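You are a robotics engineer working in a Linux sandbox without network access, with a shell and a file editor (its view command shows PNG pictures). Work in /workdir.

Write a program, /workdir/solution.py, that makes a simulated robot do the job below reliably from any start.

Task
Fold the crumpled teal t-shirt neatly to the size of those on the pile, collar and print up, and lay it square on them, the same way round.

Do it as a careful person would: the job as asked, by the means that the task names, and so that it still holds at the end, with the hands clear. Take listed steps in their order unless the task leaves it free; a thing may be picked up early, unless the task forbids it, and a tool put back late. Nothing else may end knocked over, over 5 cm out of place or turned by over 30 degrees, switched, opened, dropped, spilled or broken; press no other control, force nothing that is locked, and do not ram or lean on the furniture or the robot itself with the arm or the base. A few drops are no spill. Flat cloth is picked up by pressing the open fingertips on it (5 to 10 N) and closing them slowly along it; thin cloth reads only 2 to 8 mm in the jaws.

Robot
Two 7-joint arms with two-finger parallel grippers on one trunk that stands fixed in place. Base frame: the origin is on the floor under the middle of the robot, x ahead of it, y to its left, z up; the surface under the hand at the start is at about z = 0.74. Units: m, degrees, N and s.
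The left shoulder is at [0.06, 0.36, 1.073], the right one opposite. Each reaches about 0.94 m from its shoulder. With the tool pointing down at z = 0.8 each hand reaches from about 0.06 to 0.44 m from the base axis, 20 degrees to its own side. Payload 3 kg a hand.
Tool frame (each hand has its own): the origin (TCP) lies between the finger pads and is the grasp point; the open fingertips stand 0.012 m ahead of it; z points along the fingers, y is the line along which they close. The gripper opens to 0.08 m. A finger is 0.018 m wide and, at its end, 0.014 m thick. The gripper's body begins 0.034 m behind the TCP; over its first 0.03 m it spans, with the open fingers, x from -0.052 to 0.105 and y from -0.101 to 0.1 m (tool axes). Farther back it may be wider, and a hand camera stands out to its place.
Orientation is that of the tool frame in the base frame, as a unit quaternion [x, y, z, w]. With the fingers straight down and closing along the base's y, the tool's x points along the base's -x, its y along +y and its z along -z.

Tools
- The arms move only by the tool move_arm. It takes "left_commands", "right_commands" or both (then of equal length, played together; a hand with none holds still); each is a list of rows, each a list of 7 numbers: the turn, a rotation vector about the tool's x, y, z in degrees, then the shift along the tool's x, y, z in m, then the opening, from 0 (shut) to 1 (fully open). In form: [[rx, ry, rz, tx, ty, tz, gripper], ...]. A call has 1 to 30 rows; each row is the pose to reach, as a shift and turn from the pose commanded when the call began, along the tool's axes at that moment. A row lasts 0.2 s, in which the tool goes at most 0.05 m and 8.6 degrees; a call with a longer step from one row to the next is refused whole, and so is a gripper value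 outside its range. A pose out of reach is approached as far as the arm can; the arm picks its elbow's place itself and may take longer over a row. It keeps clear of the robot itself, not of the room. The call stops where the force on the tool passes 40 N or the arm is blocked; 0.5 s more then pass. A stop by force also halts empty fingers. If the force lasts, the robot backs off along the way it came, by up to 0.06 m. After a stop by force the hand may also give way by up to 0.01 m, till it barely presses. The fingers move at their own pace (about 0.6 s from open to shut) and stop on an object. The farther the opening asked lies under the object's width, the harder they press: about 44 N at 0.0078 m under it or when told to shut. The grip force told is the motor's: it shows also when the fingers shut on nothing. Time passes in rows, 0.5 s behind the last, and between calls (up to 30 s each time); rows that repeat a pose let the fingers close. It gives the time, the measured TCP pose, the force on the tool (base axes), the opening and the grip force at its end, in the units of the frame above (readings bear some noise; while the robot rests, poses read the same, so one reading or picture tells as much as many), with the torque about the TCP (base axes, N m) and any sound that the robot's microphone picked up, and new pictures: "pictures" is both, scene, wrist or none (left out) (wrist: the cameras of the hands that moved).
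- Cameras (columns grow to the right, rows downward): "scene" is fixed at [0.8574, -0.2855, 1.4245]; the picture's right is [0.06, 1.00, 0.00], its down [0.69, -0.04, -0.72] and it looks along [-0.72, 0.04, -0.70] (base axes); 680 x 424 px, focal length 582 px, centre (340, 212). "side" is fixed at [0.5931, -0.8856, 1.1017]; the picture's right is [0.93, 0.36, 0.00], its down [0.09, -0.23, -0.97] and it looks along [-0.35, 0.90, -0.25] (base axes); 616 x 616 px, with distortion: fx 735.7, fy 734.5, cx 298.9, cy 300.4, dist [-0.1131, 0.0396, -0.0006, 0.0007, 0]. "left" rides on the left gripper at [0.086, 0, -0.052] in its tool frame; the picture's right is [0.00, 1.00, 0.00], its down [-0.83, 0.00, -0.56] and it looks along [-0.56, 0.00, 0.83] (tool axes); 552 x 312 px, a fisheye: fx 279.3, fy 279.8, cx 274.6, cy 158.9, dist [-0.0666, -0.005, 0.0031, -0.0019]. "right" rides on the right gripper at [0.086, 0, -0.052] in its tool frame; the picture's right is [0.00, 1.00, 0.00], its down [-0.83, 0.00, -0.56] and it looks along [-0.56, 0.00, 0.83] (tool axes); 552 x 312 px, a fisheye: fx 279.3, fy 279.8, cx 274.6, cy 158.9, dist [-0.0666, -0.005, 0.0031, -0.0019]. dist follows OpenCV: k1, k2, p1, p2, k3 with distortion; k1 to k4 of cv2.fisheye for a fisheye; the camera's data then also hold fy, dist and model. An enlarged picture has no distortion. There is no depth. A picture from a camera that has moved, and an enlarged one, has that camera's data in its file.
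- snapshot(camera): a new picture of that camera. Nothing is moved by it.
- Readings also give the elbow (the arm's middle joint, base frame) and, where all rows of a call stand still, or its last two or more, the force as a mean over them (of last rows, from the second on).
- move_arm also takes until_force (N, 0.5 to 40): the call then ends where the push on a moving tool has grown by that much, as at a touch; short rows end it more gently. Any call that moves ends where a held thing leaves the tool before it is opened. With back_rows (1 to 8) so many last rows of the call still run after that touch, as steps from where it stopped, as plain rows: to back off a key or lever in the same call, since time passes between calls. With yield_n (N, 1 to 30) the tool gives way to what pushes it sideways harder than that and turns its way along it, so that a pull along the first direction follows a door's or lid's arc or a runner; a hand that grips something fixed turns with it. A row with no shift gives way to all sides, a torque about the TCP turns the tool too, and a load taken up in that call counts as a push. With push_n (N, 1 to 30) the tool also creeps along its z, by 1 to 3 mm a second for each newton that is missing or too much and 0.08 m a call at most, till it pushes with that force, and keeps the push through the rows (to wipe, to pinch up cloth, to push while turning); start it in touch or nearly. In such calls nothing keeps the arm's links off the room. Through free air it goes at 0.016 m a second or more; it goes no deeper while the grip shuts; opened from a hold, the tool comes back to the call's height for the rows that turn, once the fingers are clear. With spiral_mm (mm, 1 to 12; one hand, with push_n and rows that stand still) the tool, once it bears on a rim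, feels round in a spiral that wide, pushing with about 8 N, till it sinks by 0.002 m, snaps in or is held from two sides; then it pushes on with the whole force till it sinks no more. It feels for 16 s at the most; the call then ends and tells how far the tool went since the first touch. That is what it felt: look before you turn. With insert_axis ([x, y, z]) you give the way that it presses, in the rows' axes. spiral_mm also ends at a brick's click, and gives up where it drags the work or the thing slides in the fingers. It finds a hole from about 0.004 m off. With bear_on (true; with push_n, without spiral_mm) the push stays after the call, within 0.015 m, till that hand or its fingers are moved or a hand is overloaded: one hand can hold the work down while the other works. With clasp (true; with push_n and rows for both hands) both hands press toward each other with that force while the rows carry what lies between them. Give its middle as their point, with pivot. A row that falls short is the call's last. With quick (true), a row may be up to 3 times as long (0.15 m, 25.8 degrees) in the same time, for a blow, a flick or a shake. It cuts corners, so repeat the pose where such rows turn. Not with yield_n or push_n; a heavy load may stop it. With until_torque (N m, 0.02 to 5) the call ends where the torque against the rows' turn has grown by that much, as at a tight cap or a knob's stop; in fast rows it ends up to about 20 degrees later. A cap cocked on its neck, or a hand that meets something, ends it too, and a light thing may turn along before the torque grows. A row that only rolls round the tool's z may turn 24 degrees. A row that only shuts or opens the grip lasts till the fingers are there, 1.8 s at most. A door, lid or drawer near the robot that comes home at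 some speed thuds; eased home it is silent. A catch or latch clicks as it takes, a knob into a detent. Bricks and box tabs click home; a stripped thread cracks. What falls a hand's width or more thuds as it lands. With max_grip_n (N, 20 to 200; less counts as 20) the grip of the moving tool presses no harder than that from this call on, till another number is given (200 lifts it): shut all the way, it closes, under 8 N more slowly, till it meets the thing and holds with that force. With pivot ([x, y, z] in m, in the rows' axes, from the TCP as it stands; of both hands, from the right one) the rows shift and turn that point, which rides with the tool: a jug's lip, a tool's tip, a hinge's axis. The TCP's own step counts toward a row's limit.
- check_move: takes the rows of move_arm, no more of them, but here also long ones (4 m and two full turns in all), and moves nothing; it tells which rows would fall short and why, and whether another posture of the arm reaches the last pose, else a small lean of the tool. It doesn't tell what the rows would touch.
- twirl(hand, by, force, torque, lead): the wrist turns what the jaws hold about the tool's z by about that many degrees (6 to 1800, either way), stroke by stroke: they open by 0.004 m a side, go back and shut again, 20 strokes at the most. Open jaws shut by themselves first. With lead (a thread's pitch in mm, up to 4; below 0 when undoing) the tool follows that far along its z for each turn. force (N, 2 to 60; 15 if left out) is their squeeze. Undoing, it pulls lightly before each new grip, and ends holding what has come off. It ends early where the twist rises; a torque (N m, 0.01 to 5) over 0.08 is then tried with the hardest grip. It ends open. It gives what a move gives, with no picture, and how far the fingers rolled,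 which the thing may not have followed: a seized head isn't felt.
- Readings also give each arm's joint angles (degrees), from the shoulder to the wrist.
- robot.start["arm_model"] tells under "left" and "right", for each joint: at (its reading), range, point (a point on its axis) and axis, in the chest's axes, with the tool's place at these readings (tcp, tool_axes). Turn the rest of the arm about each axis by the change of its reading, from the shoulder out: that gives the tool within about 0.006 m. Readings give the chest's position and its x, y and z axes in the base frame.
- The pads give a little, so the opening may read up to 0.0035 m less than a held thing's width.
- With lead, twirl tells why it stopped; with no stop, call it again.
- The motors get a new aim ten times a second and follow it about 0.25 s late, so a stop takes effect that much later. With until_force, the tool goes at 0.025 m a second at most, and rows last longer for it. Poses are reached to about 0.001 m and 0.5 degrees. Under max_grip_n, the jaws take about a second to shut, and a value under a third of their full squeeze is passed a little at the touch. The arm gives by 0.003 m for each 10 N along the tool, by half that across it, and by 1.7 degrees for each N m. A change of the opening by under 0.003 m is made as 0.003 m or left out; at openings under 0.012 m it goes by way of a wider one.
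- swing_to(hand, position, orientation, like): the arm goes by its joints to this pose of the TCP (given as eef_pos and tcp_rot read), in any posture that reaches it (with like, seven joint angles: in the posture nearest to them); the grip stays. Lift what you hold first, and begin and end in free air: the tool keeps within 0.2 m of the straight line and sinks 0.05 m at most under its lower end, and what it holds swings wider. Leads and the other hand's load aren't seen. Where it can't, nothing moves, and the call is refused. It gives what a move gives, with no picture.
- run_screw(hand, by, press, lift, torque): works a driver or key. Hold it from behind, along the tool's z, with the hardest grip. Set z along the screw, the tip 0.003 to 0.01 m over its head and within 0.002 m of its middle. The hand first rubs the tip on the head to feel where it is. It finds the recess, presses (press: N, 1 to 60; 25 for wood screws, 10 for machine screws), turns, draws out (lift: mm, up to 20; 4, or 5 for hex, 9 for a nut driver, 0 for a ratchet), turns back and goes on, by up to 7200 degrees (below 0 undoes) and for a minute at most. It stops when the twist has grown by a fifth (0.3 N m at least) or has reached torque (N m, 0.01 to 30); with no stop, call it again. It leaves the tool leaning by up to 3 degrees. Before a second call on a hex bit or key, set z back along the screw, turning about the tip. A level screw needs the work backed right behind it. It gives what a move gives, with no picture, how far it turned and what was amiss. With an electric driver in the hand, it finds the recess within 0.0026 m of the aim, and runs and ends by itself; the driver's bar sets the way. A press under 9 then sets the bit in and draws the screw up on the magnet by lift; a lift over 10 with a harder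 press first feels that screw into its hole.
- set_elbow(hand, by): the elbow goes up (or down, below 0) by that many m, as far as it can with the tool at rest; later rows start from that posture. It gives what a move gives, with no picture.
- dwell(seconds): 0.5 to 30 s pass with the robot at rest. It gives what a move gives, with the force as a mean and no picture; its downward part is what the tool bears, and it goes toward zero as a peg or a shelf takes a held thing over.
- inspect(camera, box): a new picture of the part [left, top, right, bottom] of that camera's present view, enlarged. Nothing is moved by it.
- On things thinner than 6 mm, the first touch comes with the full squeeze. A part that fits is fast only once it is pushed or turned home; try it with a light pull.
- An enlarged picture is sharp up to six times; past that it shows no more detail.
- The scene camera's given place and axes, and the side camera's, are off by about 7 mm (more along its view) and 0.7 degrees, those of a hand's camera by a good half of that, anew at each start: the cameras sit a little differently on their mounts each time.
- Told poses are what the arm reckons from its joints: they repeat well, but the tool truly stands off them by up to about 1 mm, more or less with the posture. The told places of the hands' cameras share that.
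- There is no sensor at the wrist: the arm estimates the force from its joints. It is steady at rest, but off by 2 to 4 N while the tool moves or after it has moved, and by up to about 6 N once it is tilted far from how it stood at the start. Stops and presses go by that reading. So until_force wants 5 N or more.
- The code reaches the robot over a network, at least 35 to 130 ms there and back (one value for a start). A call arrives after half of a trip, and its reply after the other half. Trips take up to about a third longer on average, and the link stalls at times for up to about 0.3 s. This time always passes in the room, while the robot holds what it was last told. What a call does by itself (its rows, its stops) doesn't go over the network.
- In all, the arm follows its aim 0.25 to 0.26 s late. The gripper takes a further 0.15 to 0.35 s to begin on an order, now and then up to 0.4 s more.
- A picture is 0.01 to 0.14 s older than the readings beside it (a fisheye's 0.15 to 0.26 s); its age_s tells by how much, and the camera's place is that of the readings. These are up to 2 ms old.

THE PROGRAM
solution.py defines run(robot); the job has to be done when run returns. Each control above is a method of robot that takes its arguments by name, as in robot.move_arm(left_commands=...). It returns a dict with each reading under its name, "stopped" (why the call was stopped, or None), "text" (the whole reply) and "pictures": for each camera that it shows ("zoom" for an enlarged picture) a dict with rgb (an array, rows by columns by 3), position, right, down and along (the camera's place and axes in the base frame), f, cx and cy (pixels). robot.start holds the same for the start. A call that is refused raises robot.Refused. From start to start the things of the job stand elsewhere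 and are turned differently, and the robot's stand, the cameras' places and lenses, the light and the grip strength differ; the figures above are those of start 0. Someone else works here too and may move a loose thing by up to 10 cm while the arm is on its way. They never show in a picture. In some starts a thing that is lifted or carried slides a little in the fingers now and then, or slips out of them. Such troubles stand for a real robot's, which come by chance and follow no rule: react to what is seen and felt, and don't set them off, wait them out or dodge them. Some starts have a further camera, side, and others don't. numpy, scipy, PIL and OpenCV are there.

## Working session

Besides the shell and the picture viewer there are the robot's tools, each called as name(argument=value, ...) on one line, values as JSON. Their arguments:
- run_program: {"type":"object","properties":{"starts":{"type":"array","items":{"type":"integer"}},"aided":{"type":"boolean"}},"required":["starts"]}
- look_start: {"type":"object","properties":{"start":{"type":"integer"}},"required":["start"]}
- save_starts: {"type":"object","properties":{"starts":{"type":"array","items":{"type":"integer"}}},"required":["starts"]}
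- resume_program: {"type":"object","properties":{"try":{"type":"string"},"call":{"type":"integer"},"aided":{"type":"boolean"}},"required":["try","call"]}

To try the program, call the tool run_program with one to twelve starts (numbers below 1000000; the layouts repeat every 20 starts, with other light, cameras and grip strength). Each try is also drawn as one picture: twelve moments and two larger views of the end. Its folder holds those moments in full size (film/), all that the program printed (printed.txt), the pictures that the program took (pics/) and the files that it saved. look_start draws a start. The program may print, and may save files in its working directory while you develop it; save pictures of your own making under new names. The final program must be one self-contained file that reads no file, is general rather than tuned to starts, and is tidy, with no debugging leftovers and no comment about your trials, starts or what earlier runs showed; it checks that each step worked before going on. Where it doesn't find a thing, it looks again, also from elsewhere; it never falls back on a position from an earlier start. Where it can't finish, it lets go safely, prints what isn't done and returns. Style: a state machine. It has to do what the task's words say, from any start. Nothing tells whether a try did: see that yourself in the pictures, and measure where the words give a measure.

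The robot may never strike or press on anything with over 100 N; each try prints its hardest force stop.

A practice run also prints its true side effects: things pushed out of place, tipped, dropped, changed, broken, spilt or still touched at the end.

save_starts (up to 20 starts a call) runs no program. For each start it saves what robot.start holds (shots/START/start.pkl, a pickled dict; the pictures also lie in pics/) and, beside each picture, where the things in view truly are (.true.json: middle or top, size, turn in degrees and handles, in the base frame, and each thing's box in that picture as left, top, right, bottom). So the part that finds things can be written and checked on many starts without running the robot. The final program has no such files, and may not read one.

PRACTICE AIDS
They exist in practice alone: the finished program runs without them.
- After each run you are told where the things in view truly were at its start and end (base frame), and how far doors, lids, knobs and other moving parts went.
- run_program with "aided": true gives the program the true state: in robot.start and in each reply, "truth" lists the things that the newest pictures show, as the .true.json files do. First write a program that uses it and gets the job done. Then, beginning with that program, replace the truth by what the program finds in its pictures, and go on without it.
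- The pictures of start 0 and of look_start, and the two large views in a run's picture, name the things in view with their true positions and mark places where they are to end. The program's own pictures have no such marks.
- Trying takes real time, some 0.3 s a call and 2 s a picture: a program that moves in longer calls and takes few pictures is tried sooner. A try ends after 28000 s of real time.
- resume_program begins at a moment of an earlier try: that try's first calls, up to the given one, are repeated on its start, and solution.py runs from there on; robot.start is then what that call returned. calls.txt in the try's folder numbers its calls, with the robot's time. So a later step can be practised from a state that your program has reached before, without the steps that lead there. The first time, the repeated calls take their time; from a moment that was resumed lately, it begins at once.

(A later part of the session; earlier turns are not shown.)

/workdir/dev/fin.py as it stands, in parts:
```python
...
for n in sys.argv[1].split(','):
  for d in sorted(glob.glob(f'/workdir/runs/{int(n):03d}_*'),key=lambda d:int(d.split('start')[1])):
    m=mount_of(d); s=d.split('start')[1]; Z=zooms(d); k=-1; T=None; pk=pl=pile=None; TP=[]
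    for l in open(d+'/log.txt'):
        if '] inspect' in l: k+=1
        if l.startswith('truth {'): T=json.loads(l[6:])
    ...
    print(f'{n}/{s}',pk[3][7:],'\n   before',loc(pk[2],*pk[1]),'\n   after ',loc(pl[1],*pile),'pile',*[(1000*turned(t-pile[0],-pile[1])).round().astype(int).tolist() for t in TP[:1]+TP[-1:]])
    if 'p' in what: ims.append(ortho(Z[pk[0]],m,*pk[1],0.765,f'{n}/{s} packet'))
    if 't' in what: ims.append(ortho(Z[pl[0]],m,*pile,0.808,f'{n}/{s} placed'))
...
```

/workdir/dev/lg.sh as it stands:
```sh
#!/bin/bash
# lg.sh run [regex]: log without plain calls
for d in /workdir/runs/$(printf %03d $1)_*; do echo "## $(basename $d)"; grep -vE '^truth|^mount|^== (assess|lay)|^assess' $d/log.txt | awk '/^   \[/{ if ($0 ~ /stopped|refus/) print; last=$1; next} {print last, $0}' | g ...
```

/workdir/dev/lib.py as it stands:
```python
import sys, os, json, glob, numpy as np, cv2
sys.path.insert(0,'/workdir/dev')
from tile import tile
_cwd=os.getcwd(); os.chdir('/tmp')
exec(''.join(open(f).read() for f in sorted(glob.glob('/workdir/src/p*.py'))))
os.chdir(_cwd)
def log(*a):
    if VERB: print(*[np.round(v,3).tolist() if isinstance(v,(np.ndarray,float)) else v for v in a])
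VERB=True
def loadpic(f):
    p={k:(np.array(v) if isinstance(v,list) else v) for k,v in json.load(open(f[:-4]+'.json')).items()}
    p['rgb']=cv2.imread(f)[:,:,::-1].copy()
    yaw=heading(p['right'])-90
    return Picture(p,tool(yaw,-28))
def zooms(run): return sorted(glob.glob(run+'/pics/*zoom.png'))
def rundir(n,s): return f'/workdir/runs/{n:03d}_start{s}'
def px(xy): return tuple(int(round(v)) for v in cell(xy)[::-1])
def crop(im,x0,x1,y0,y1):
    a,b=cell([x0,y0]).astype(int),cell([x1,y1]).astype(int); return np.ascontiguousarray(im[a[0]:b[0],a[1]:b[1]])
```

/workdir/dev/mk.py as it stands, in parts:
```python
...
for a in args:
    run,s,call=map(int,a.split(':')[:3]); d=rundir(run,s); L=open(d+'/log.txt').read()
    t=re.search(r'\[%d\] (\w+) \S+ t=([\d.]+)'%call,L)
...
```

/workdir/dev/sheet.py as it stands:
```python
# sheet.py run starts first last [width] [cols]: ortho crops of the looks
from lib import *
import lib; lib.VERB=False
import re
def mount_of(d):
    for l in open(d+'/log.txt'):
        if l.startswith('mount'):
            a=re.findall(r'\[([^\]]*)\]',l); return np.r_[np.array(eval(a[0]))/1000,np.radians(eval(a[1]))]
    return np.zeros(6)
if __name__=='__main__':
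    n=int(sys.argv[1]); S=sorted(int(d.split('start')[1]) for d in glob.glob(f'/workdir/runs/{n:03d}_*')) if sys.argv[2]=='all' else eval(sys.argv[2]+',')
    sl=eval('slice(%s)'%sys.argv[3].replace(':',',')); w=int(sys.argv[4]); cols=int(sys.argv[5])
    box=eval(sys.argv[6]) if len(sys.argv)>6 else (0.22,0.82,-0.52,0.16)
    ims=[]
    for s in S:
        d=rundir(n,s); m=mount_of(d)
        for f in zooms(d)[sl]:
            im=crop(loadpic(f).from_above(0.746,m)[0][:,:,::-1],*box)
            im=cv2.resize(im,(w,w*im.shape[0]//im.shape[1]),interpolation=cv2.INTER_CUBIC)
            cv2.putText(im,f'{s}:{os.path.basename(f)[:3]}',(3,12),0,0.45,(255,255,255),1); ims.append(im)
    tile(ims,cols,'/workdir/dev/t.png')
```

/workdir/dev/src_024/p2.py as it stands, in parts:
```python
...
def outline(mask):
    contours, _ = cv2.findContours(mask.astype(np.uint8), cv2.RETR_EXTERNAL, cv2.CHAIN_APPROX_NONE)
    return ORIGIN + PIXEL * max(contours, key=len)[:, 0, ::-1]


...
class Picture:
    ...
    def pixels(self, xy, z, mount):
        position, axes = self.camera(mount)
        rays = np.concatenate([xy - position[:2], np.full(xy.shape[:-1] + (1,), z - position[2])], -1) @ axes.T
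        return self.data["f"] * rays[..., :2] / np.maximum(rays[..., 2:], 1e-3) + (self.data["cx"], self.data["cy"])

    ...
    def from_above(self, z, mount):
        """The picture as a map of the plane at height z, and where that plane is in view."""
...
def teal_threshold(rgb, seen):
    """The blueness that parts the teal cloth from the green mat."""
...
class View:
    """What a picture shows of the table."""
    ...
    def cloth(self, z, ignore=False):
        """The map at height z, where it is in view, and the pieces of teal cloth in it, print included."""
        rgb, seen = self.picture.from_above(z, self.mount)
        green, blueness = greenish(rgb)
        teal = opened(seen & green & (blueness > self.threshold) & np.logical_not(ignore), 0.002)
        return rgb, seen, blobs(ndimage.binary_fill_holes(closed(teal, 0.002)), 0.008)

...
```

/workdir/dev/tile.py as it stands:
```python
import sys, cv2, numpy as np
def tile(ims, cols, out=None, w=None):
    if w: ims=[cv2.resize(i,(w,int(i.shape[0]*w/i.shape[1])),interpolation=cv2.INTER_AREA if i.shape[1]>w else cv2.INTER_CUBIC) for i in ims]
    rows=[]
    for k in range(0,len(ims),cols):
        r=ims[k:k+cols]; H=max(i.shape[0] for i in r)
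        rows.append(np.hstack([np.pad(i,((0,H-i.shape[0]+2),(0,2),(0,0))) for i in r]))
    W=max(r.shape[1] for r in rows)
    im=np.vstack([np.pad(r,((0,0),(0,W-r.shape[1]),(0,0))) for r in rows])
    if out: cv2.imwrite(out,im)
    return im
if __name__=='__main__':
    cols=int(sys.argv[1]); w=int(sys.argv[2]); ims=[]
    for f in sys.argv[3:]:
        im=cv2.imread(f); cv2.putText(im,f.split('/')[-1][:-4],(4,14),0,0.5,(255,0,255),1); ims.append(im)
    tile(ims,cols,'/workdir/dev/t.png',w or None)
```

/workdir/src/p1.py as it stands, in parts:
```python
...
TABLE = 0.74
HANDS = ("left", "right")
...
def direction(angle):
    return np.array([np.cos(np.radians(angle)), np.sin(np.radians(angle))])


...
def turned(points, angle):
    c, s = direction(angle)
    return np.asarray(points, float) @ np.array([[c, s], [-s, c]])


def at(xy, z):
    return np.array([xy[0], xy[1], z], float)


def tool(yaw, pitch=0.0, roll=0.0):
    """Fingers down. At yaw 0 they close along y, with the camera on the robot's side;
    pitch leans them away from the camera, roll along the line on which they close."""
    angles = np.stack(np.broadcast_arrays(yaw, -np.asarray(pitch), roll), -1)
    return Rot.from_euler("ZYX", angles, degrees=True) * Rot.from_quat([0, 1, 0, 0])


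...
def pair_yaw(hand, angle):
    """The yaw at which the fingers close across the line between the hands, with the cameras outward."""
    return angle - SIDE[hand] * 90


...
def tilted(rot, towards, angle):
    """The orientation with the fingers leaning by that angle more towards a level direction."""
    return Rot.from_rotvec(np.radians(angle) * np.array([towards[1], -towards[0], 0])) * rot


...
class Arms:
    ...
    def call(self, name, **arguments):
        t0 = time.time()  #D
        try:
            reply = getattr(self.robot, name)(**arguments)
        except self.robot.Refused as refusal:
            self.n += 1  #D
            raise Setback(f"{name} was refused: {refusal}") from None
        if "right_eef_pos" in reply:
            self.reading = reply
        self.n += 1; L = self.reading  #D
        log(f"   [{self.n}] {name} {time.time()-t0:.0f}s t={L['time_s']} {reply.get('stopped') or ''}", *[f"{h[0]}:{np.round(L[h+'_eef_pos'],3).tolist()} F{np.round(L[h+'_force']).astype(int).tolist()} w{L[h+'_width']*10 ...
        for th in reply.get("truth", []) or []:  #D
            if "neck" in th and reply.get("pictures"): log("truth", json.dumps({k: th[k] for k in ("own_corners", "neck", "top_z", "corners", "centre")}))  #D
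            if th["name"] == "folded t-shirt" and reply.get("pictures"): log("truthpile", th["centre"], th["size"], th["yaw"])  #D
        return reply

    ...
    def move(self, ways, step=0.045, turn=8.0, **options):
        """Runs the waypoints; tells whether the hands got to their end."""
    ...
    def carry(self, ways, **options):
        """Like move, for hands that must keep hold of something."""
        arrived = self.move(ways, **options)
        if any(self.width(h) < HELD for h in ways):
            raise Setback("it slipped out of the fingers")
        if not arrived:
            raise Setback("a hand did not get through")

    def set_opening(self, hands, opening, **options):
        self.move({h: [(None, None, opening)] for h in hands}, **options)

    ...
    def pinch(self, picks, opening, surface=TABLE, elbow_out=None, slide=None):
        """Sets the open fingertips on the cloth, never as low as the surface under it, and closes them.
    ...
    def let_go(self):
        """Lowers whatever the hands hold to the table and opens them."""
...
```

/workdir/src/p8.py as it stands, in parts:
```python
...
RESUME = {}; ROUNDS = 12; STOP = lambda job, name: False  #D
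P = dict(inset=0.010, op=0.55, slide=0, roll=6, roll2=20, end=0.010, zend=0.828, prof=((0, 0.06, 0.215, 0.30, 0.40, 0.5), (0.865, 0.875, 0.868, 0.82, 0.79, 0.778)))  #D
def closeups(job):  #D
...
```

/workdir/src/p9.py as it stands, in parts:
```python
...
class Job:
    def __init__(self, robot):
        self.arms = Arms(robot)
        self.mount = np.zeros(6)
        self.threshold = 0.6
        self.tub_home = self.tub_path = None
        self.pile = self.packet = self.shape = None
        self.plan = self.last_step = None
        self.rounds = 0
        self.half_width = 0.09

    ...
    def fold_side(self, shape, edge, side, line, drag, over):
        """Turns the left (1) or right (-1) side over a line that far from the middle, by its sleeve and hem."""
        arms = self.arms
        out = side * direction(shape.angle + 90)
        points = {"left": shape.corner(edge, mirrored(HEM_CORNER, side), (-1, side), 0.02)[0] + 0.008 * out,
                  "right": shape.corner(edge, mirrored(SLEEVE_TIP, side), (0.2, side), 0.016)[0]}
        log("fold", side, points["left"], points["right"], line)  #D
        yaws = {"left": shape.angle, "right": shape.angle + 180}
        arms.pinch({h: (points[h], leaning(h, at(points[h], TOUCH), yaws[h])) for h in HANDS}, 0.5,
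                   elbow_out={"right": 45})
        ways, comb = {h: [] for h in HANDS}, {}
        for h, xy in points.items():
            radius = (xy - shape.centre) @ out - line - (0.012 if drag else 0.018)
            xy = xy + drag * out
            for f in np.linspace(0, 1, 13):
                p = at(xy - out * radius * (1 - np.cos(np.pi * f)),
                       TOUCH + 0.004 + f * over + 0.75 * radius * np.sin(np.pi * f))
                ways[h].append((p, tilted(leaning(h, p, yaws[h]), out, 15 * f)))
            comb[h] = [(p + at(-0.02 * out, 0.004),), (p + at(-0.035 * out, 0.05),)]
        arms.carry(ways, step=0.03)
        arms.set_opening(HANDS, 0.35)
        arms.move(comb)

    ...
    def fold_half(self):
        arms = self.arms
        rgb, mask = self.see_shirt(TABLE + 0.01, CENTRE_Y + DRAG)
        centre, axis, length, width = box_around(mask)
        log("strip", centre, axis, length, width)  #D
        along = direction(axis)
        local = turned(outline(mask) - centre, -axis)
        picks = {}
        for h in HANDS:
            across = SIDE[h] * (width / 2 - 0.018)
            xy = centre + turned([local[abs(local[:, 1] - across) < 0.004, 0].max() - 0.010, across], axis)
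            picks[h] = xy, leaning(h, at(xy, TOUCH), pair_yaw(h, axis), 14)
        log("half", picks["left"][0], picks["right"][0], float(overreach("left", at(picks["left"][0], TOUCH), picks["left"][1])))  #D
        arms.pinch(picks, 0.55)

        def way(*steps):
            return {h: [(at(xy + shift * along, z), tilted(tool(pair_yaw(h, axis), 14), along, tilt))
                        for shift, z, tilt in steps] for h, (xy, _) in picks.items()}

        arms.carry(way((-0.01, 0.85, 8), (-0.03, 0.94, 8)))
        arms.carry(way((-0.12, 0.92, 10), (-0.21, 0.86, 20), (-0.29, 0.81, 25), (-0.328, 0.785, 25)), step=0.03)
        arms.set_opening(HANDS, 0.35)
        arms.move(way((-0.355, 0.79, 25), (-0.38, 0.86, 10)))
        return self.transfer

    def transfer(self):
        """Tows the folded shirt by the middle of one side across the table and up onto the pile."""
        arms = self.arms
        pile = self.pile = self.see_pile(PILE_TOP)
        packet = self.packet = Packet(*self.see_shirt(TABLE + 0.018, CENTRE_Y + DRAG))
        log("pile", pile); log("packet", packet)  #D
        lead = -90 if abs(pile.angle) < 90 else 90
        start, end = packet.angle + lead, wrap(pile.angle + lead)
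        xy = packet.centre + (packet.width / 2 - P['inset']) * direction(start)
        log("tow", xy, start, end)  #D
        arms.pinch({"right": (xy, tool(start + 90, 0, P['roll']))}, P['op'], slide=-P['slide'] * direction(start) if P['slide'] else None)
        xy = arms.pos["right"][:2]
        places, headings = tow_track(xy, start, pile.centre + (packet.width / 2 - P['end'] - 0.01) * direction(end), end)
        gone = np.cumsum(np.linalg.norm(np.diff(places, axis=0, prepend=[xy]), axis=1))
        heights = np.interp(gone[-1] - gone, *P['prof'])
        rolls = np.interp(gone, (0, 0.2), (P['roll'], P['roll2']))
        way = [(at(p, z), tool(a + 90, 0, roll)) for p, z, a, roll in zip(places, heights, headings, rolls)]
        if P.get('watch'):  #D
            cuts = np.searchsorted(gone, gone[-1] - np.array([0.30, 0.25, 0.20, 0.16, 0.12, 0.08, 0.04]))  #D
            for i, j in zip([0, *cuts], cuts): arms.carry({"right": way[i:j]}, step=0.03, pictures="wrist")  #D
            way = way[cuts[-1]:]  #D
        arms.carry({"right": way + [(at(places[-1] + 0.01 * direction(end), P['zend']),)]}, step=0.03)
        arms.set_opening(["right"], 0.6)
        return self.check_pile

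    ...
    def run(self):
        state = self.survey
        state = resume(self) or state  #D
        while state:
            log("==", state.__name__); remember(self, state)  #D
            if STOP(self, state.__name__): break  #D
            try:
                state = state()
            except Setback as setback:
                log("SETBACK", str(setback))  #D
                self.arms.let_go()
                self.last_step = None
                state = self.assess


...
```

View /workdir/dev/t.png

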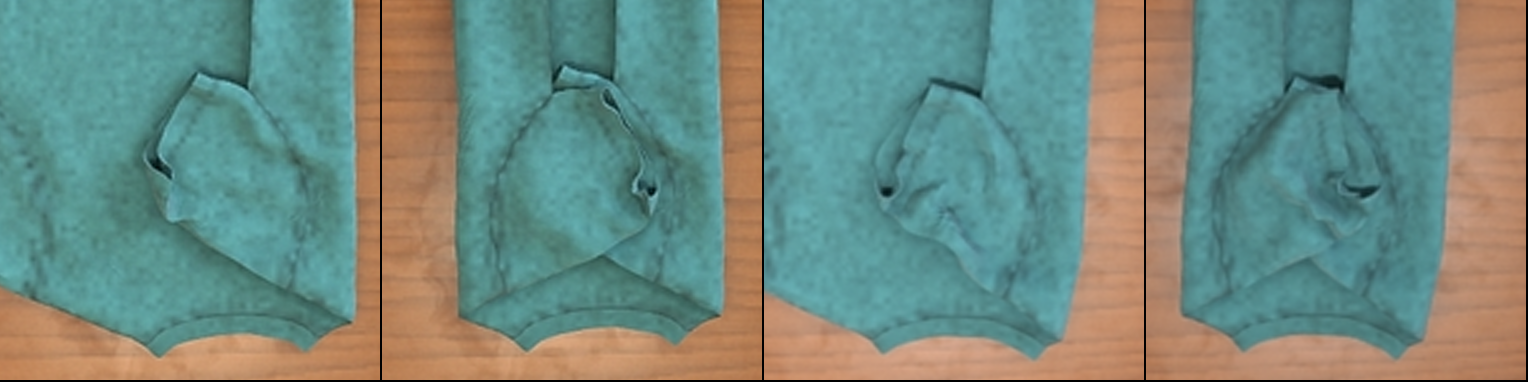

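```bash
cd /workdir; python3 - <<'E'
p=open('/workdir/src/p9.py').read()
p=p.replace("radius = (xy - shape.centre) @ out - line - (0.012 if drag else 0.018)","radius = (xy - shape.centre) @ out - line - (0.012 if drag else 0.018) + (P['further'][side < 0] if h == 'right' else 0)")
p=p.replace("comb[h] = [(p + at(-0.02 * out, 0.004),), (p + at(-0.035 * out, 0.05),)]","stroke, dz = P['comb'] if h == 'right' else (0.02, 0.004)\n            comb[h] = [(p + at(-0.008 * out, dz),), (p + at(-stroke * out, dz),), (p + at(-(stroke + 0.015) * out, 0.05),)]")
a=p.index("        def way(*steps):"); b=p.index("        return self.transfer")
p=p[:a]+'''        def way(*steps):
            return {h: [(at(xy + turned([ahead, aside], axis), z), tilted(tool(pair_yaw(h, axis), 14), along, tilt))
                        for ahead, aside, z, tilt in steps] for h, (xy, _) in picks.items()}

        arms.carry(way(*P['up']))
        if P.get('watch'):  #D
            for s in P['over'][:-1]: arms.carry(way(s), step=0.03, pictures="wrist")  #D
        arms.carry(way(*(P['over'][-1:] if P.get('watch') else P['over'])), step=P['hstep'], **({"pictures": "wrist"} if P.get('watch') else {}))
        arms.set_opening(HANDS, 0.35)
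        ahead, aside, z, tilt = P['over'][-1]
        arms.move(way((ahead - 0.027, aside, z + 0.005, tilt), (ahead - 0.052, aside, 0.86, 10)))
'''+p[b:]
p=p.replace("self.half_width = 0.09","self.half_width = 0.092")
p=p.replace('''        lead = -90 if''','''        if P.get('nomove'): return None  #D
        lead = -90 if''')
open('/workdir/src/p9.py','w').write(p)
p=open('/workdir/src/p8.py').read()
p=p.replace("inset=0.010, op=0.55, slide=0, roll=6, roll2=20, end=0.010,","inset=0.008, op=0.5, slide=0, roll=6, roll2=20, end=0.016, further=(0, 0), comb=(0.02, 0.004), hstep=0.03, up=((-0.01, 0, 0.85, 8), (-0.03, 0, 0.94, 8)), over=((-0.12, 0, 0.93, 10), (-0.22, 0, 0.87, 20), (-0.31, 0, 0.815, 25), (-0.352, 0, 0.785, 25)),")
open('/workdir/src/p8.py','w').write(p)
E
cat > dev/folds.py <<'E'
# folds.py runs(comma) [w] [cols]: strip and packet per try
from lib import *
import lib; lib.VERB=False
from sheet import mount_of
import re
w=int(sys.argv[2]) if len(sys.argv)>2 else 250; cols=int(sys.argv[3]) if len(sys.argv)>3 else 6
ims=[]
def ortho(f,m,c,a,z,txt):
    P=loadpic(f); s=np.linspace(-0.135,0.135,w); g=c+turned(np.stack(np.meshgrid(-s,-s,indexing='ij'),-1),a)
    uv=P.pixels(g,z,m).astype(np.float32); im=cv2.remap(P.data['rgb'][:,:,::-1],uv[...,0],uv[...,1],cv2.INTER_CUBIC).copy()
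    cv2.putText(im,txt,(3,12),0,0.42,(255,255,255),1); return im
for n in sys.argv[1].split(','):
  for d in sorted(glob.glob(f'/workdir/runs/{int(n):03d}_*'),key=lambda d:int(d.split('start')[1])):
    m=mount_of(d); s=d.split('start')[1]; Z=zooms(d); k=-1; T=None; out=''
    for l in open(d+'/log.txt'):
        if '] inspect' in l: k+=1
        if l.startswith('truth {'): T=json.loads(l[6:])
        def tips(c,a): return (1000*turned(np.array(T['own_corners'])[2:,:2]-c,-a)).round().astype(int).tolist() if T else ''
        if l.startswith('strip '):
            g=re.match(r'strip (\[.*?\]) (\S+) (\S+) (\S+)',l); c=np.array(eval(g[1])); a=float(g[2])
            out=f"{n}/{s} strip {g[3]}x{g[4]} top{T and T['top_z']} tips{tips(c,a)}"
            ims.append(ortho(Z[k],m,c+0.11*direction(a),a,0.75,f'{n}/{s} strip'))
        if l.startswith('packet '):
            g=re.search(r'c(\[.*?\]) a(\S+) (.*)',l); c=np.array(eval(g[1])); a=float(g[2])
            nk=(1000*turned(np.array(T['neck'])[:2]-c,-a)).round().astype(int).tolist() if T else ''
            print(out,'| packet',g[3],f"top{T and T['top_z']} tips{tips(c,a)} neck{nk}")
            ims.append(ortho(Z[k],m,c,a,0.765,f'{n}/{s} packet'))
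tile(ims,cols,'/workdir/dev/t.png')
E
cd dev; python3 mk.py 28:18:110:assess -- 'P.update(nomove=1,watch=1,further=(0.004,0.010),comb=(0.04,-0.002))'
```

```text
28:18:110:assess dwell 217.6 assess
```

resume_program(try="runs/028_start18", call=110, aided=true)

```text
start 18: the program ran to its end; ended at 636 s after 223 calls; force stops 0; side effects: none; picture: runs/035_start18/film.png
truly, at the start (base frame, m): teal t-shirt middle [0.453, -0.341, 0.772], its own corners (two of the hem, then the upper outer ends) [[0.374, -0.345, 0.741], [0.446, -0.336, 0.741], [0.503, -0.439, 0.741], [0.398, -0.264, 0.741]], the middle of its top edge [0.537, -0.363, 0.745], 20% lying open; washing tub middle [0.634, -0.004, 0.775], turned 10.0 degrees; folded t-shirt middle [0.461, -0.748, 0.777], turned -93.0 degrees; folded t-shirt middle [0.471, -0.748, 0.756], turned -95.0 degrees; pile board middle [0.466, -0.744, 0.743], turned -94.0 degrees
truly, at the end (base frame, m): teal t-shirt middle [0.64, -0.153, 0.75], its own corners (two of the hem, then the upper outer ends) [[0.694, -0.444, 0.749], [0.499, -0.221, 0.742], [0.703, 0.079, 0.758], [0.527, -0.147, 0.749]], the middle of its top edge [0.669, 0.004, 0.742], 42% lying open; washing tub middle [0.883, -0.619, 0.775], turned -90.0 degrees; folded t-shirt middle [0.471, -0.748, 0.756], turned -95.0 degrees; pile board middle [0.466, -0.744, 0.743], turned -94.0 degrees; folded t-shirt middle [0.461, -0.748, 0.777], turned -93.0 degrees
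```

```bash
cd /workdir/dev; d=$(ls -d ../runs/* | tail -1); python3 folds.py 35 270 2; cp t.png t1.png; python3 - <<E
import glob,cv2,numpy as np
from tile import tile
fs=sorted(glob.glob('$d/pics/*left.png'))[-4:]+sorted(glob.glob('$d/pics/*right.png'))[-4:]
tile([cv2.resize(cv2.imread(f),(400,226)) for f in fs],4,'t.png')
a=cv2.imread('t.png'); b=cv2.imread('t1.png'); b=np.pad(b,((0,0),(0,a.shape[1]-b.shape[1]),(0,0))); cv2.imwrite('t.png',np.vstack([a,b]))
E
```

```text
(no output)
```

View /workdir/dev/t.png

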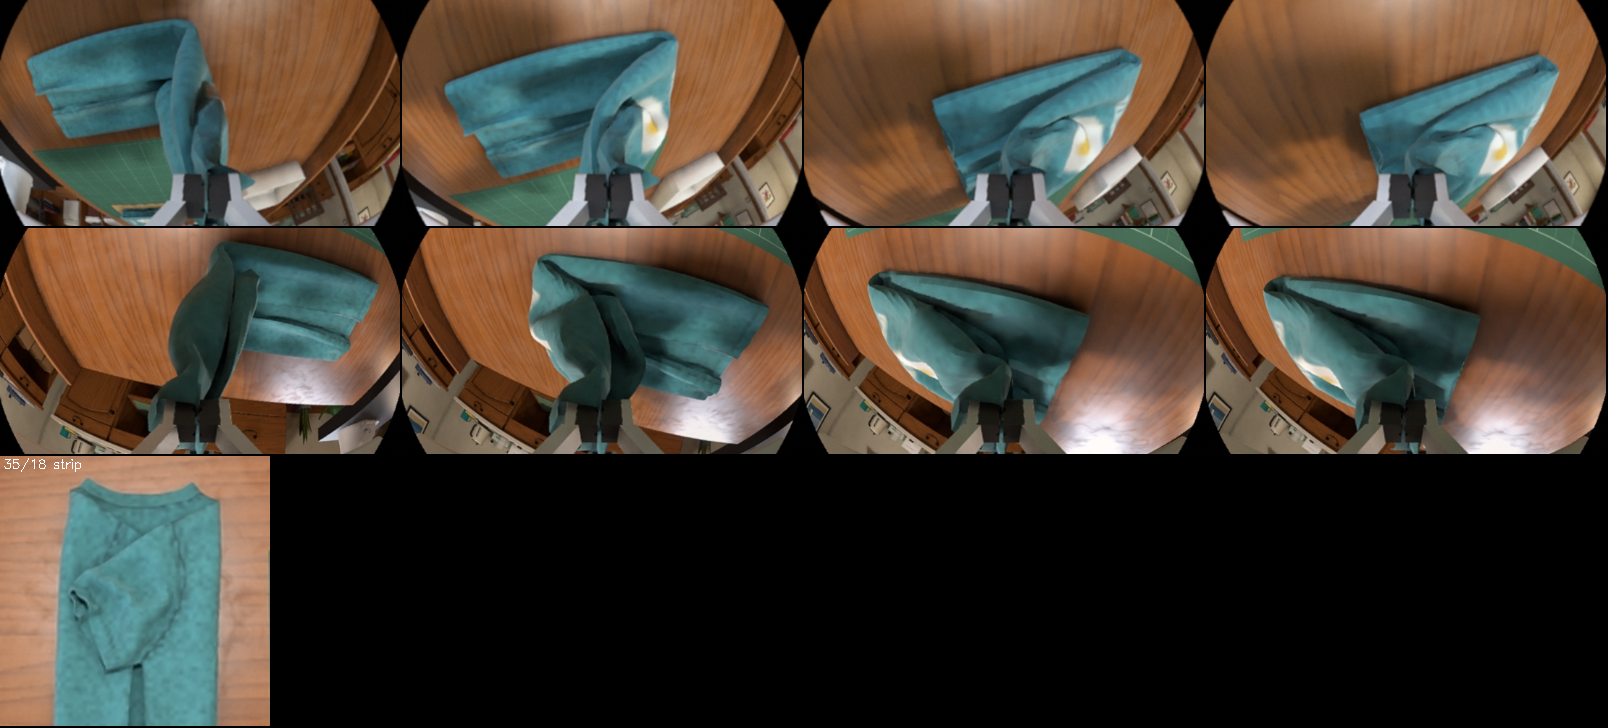

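```bash
cd /workdir; dev/lg.sh 35 | head -22; sed -n '/^half/,/SETB/p' runs/035_start18/log.txt | grep -v truth | cut -c1-170 | head -24
```

```text
## 035_start18
[113] shape [0.562, -0.189, -1.734, 0.978, 0.997] 0.976 1
[113] ready [0.347, -0.182] 0.481
[113] == fold_left
[113] fold 1 [0.367, -0.039] [0.673, 0.038] 0.09
[124] == fold_right
[129] shape [0.561, -0.1, -2.87, 0.984, 1.004, 86.922, 0.08] 0.971
[129] fold -1 [0.357, -0.24] [0.654, -0.334] 0.09
[140] == fold_half
[145] strip [0.557, -0.113] -0.754 0.441 0.167
[145] half [0.756, -0.051] [0.756, -0.181] 0.004
[158] off left [0.404, -0.046, 0.785] [0.4258, -0.0458, 0.799] [70.1, 31.4, -17.0, 140.4, 11.1, -16.7, -48.0] 
[158] off right [0.404, -0.177, 0.785] [0.4357, -0.1771, 0.8067] [16.6, 21.6, 8.5, 163.3, 1.3, -32.8, -69.8] 
[158] SETBACK a hand did not get through
[164] ends [0.62, -0.194] [0.408, -0.05] 0.256
[164] == streak
[164] streak [0.608, -0.183] -41.411
[178] ends [0.63, -0.446] [0.558, -0.122] 0.332
[178] == streak
[178] streak [0.558, -0.138] 91.507
[192] ends [0.654, -0.46] [0.456, -0.044] 0.461
[192] lay tips [0.463, -0.058] [0.647, -0.446] 0.439
half [0.756, -0.051] [0.756, -0.181] 0.004
   [146] swing_to 2s t=286.6  r:[0.756, -0.181, 0.909] F[0, 0, 0] w27.9
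   [147] swing_to 3s t=291.1  l:[0.756, -0.05, 0.91] F[2, 0, 0] w27.5
   [148] move_arm 1s t=292.8  l:[0.757, -0.05, 0.788] F[2, 0, -1] w43.5 r:[0.756, -0.182, 0.785] F[-1, -1, -1] w43.9
   [149] move_arm 3s t=294.0  l:[0.757, -0.051, 0.769] F[1, 1, 0] w43.5 r:[0.757, -0.182, 0.766] F[-1, 0, 1] w43.9
   [150] move_arm 3s t=294.9  l:[0.757, -0.051, 0.762] F[2, 0, 2] w43.5 r:[0.757, -0.182, 0.76] F[-1, -1, 1] w43.9
   [151] move_arm 3s t=295.7  l:[0.756, -0.05, 0.762] F[1, 0, 4] w43.5 r:[0.756, -0.182, 0.759] F[-1, -1, 2] w43.9
   [152] move_arm 3s t=296.5  l:[0.757, -0.051, 0.762] F[1, 0, 5] w43.5 r:[0.757, -0.182, 0.758] F[-2, -1, 6] w43.9
   [153] move_arm 7s t=298.1  l:[0.757, -0.051, 0.759] F[1, 1, 4] w2.0 r:[0.757, -0.182, 0.758] F[-2, -1, 6] w2.0
   [154] move_arm 8s t=300.0  l:[0.726, -0.05, 0.939] F[2, 0, -1] w2.0 r:[0.726, -0.18, 0.941] F[-1, 0, 0] w2.0
   [155] move_arm 8s t=301.6  l:[0.635, -0.048, 0.93] F[1, 0, 0] w2.0 r:[0.636, -0.18, 0.931] F[-1, 0, -1] w2.0
   [156] move_arm 12s t=303.7  l:[0.536, -0.047, 0.869] F[1, -1, 0] w2.0 r:[0.536, -0.178, 0.87] F[0, 0, 0] w2.0
   [157] move_arm 12s t=306.0  l:[0.446, -0.046, 0.814] F[2, 1, 0] w2.0 r:[0.446, -0.178, 0.814] F[-1, 0, 0] w2.0
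   [158] move_arm 7s t=307.2  l:[0.426, -0.046, 0.799] F[2, 0, 0] w2.0 r:[0.436, -0.177, 0.807] F[-1, 0, 0] w2.0
off left [0.404, -0.046, 0.785] [0.4258, -0.0458, 0.799] [70.1, 31.4, -17.0, 140.4, 11.1, -16.7, -48.0] 
off right [0.404, -0.177, 0.785] [0.4357, -0.1771, 0.8067] [16.6, 21.6, 8.5, 163.3, 1.3, -32.8, -69.8] 
SETBACK a hand did not get through
```

```bash
cd /workdir; python3 - <<'E'
p=open('/workdir/src/p9.py').read()
p=p.replace('''            return {h: [(at(xy + turned([ahead, aside], axis), z), tilted''','''            return {h: [(at(xy + turned([lift + ahead, aside], axis), z), tilted''')
p=p.replace('''        arms.pinch(picks, 0.55)

''','''        arms.pinch(picks, 0.55)
        lift = 0.775 - picks["left"][0][0]

''').replace("arms.carry(way(*P['up']))","arms.carry(way((-0.7 * lift, 0, 0.84, 14), *P['up']))")
p=p.replace('''                self.arms.let_go()
''','''                self.arms.let_go()
                if P.get('halt'): break  #D
''')
open('/workdir/src/p9.py','w').write(p)
p=open('/workdir/src/p8.py').read()
import re
p=re.sub(r"further=\(0, 0\).*?25\)\), zend","further=(-0.006, 0.002), comb=(0.04, -0.002), hstep=0.03, up=((0, 0, 0.94, 20),), over=((-0.09, 0, 0.93, 20), (-0.19, 0, 0.87, 20), (-0.28, 0, 0.815, 20), (-0.322, 0, 0.785, 20)), zend",p)
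open('/workdir/src/p8.py','w').write(p)
p=open('/workdir/dev/folds.py').read()
p=p.replace('''            ims.append(ortho(Z[k],m,c+0.11''','''            P=loadpic(Z[k]); e=turned(outline(View(P,m,teal_threshold(*P.from_above(TABLE,m))).cloth(0.75)[2][0])-c,-a)
            out+=' edges'+str([[int(1000*f(e[abs(e[:,0]-v)<0.004,1])) for f in (np.max,np.min)] for v in (-0.18,0,0.15)])+(f" neck{1000*turned(np.array(T['neck'][:2])-c,-a)[1]:.0f}" if T else '')
            ims.append(ortho(Z[k],m,c+0.11''')
open('/workdir/dev/folds.py','w').write(p)
E
grep '^P =' src/p8.py; cd dev; python3 mk.py 28:18:110:assess -- 'P.update(nomove=1,halt=1)'
```

```text
P = dict(inset=0.008, op=0.5, slide=0, roll=6, roll2=20, end=0.016, further=(-0.006, 0.002), comb=(0.04, -0.002), hstep=0.03, up=((0, 0, 0.94, 20),), over=((-0.09, 0, 0.93, 20), (-0.19, 0, 0.87, 20), (-0.28, 0, 0.815, 20), (-0.322, 0, 0.785, 20)), zend=0.828, prof=((0, 0.06, 0.215, 0.30, 0.40, 0.5), (0.865, 0.875, 0.868, 0.82, 0.79, 0.778)))  #D
28:18:110:assess dwell 217.6 assess
```

resume_program(try="runs/028_start18", call=110, aided=true)

```text
start 18: the program ran to its end; ended at 314 s after 55 calls; force stops 0; side effects: none; picture: runs/036_start18/film.png
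truly, at the start (base frame, m): teal t-shirt middle [0.453, -0.341, 0.772], its own corners (two of the hem, then the upper outer ends) [[0.374, -0.345, 0.741], [0.446, -0.336, 0.741], [0.503, -0.439, 0.741], [0.398, -0.264, 0.741]], the middle of its top edge [0.537, -0.363, 0.745], 20% lying open; washing tub middle [0.634, -0.004, 0.775], turned 10.0 degrees; folded t-shirt middle [0.461, -0.748, 0.777], turned -93.0 degrees; folded t-shirt middle [0.471, -0.748, 0.756], turned -95.0 degrees; pile board middle [0.466, -0.744, 0.743], turned -94.0 degrees
truly, at the end (base frame, m): teal t-shirt middle [0.539, -0.116, 0.754], its own corners (two of the hem, then the upper outer ends) [[0.469, -0.128, 0.748], [0.474, -0.085, 0.748], [0.505, -0.159, 0.767], [0.536, -0.174, 0.753]], the middle of its top edge [0.419, -0.115, 0.742], 27% lying open
```

```bash
cd /workdir/dev; python3 mk.py 28:18:110:assess -- 'P.update(nomove=1,halt=1,over=((-0.09,0.03,0.93,20),(-0.19,0.045,0.88,20),(-0.28,0.02,0.82,20),(-0.322,0,0.785,20)))'
```

```text
28:18:110:assess dwell 217.6 assess
```

resume_program(try="runs/028_start18", call=110, aided=true)

```text
start 18: the program ran to its end; ended at 318 s after 55 calls; force stops 0; side effects: none; picture: runs/037_start18/film.png
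truly, at the start (base frame, m): teal t-shirt middle [0.453, -0.341, 0.772], its own corners (two of the hem, then the upper outer ends) [[0.374, -0.345, 0.741], [0.446, -0.336, 0.741], [0.503, -0.439, 0.741], [0.398, -0.264, 0.741]], the middle of its top edge [0.537, -0.363, 0.745], 20% lying open; washing tub middle [0.634, -0.004, 0.775], turned 10.0 degrees; folded t-shirt middle [0.461, -0.748, 0.777], turned -93.0 degrees; folded t-shirt middle [0.471, -0.748, 0.756], turned -95.0 degrees; pile board middle [0.466, -0.744, 0.743], turned -94.0 degrees
truly, at the end (base frame, m): teal t-shirt middle [0.538, -0.111, 0.754], its own corners (two of the hem, then the upper outer ends) [[0.467, -0.151, 0.754], [0.465, -0.113, 0.751], [0.507, -0.149, 0.768], [0.521, -0.132, 0.752]], the middle of its top edge [0.421, -0.105, 0.742], 28% lying open
```

```bash
cd /workdir/dev; python3 mk.py 28:18:110:assess -- 'P.update(nomove=1,halt=1,over=((-0.07,0,0.90,20),(-0.14,0,0.835,20),(-0.22,0,0.80,20),(-0.322,0,0.785,20)))'
```

```text
28:18:110:assess dwell 217.6 assess
```

resume_program(try="runs/028_start18", call=110, aided=true)

```text
start 18: the program ran to its end; ended at 313 s after 55 calls; force stops 0; side effects: none; picture: runs/038_start18/film.png
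truly, at the start (base frame, m): teal t-shirt middle [0.453, -0.341, 0.772], its own corners (two of the hem, then the upper outer ends) [[0.374, -0.345, 0.741], [0.446, -0.336, 0.741], [0.503, -0.439, 0.741], [0.398, -0.264, 0.741]], the middle of its top edge [0.537, -0.363, 0.745], 20% lying open; washing tub middle [0.634, -0.004, 0.775], turned 10.0 degrees; folded t-shirt middle [0.461, -0.748, 0.777], turned -93.0 degrees; folded t-shirt middle [0.471, -0.748, 0.756], turned -95.0 degrees; pile board middle [0.466, -0.744, 0.743], turned -94.0 degrees
truly, at the end (base frame, m): teal t-shirt middle [0.513, -0.119, 0.754], its own corners (two of the hem, then the upper outer ends) [[0.401, -0.133, 0.748], [0.396, -0.096, 0.757], [0.509, -0.157, 0.76], [0.523, -0.138, 0.75]], the middle of its top edge [0.433, -0.109, 0.751], 27% lying open
```

```bash
cd /workdir/dev; grep -hE '^(SETB|off)' ../runs/03[678]*/log.txt; python3 folds.py 36,37,38 260 6
```

```text
36/18 strip 0.437x0.179 top0.77 tips[[108, -52], [108, 43]] edges[[82, -87], [89, -87], [85, -89]] neck-0 | packet 0.233x0.179 fill0.92 print[-0.029, 0.003] top0.78 tips[[17, 50], [-15, 63]] neck[105, 9]
37/18 strip 0.438x0.181 top0.773 tips[[116, -43], [109, 41]] edges[[81, -84], [89, -89], [88, -88]] neck1 | packet 0.229x0.190 fill0.92 print[-0.027, -0.009] top0.782 tips[[20, 33], [5, 17]] neck[105, -13]
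38/18 strip 0.434x0.183 top0.77 tips[[113, -43], [110, 40]] edges[[79, -90], [88, -90], [91, -91]] neck6 | packet 0.216x0.181 fill0.93 print[-0.049, -0.005] top0.785 tips[[-14, 37], [-26, 17]] neck[66, -6]
```

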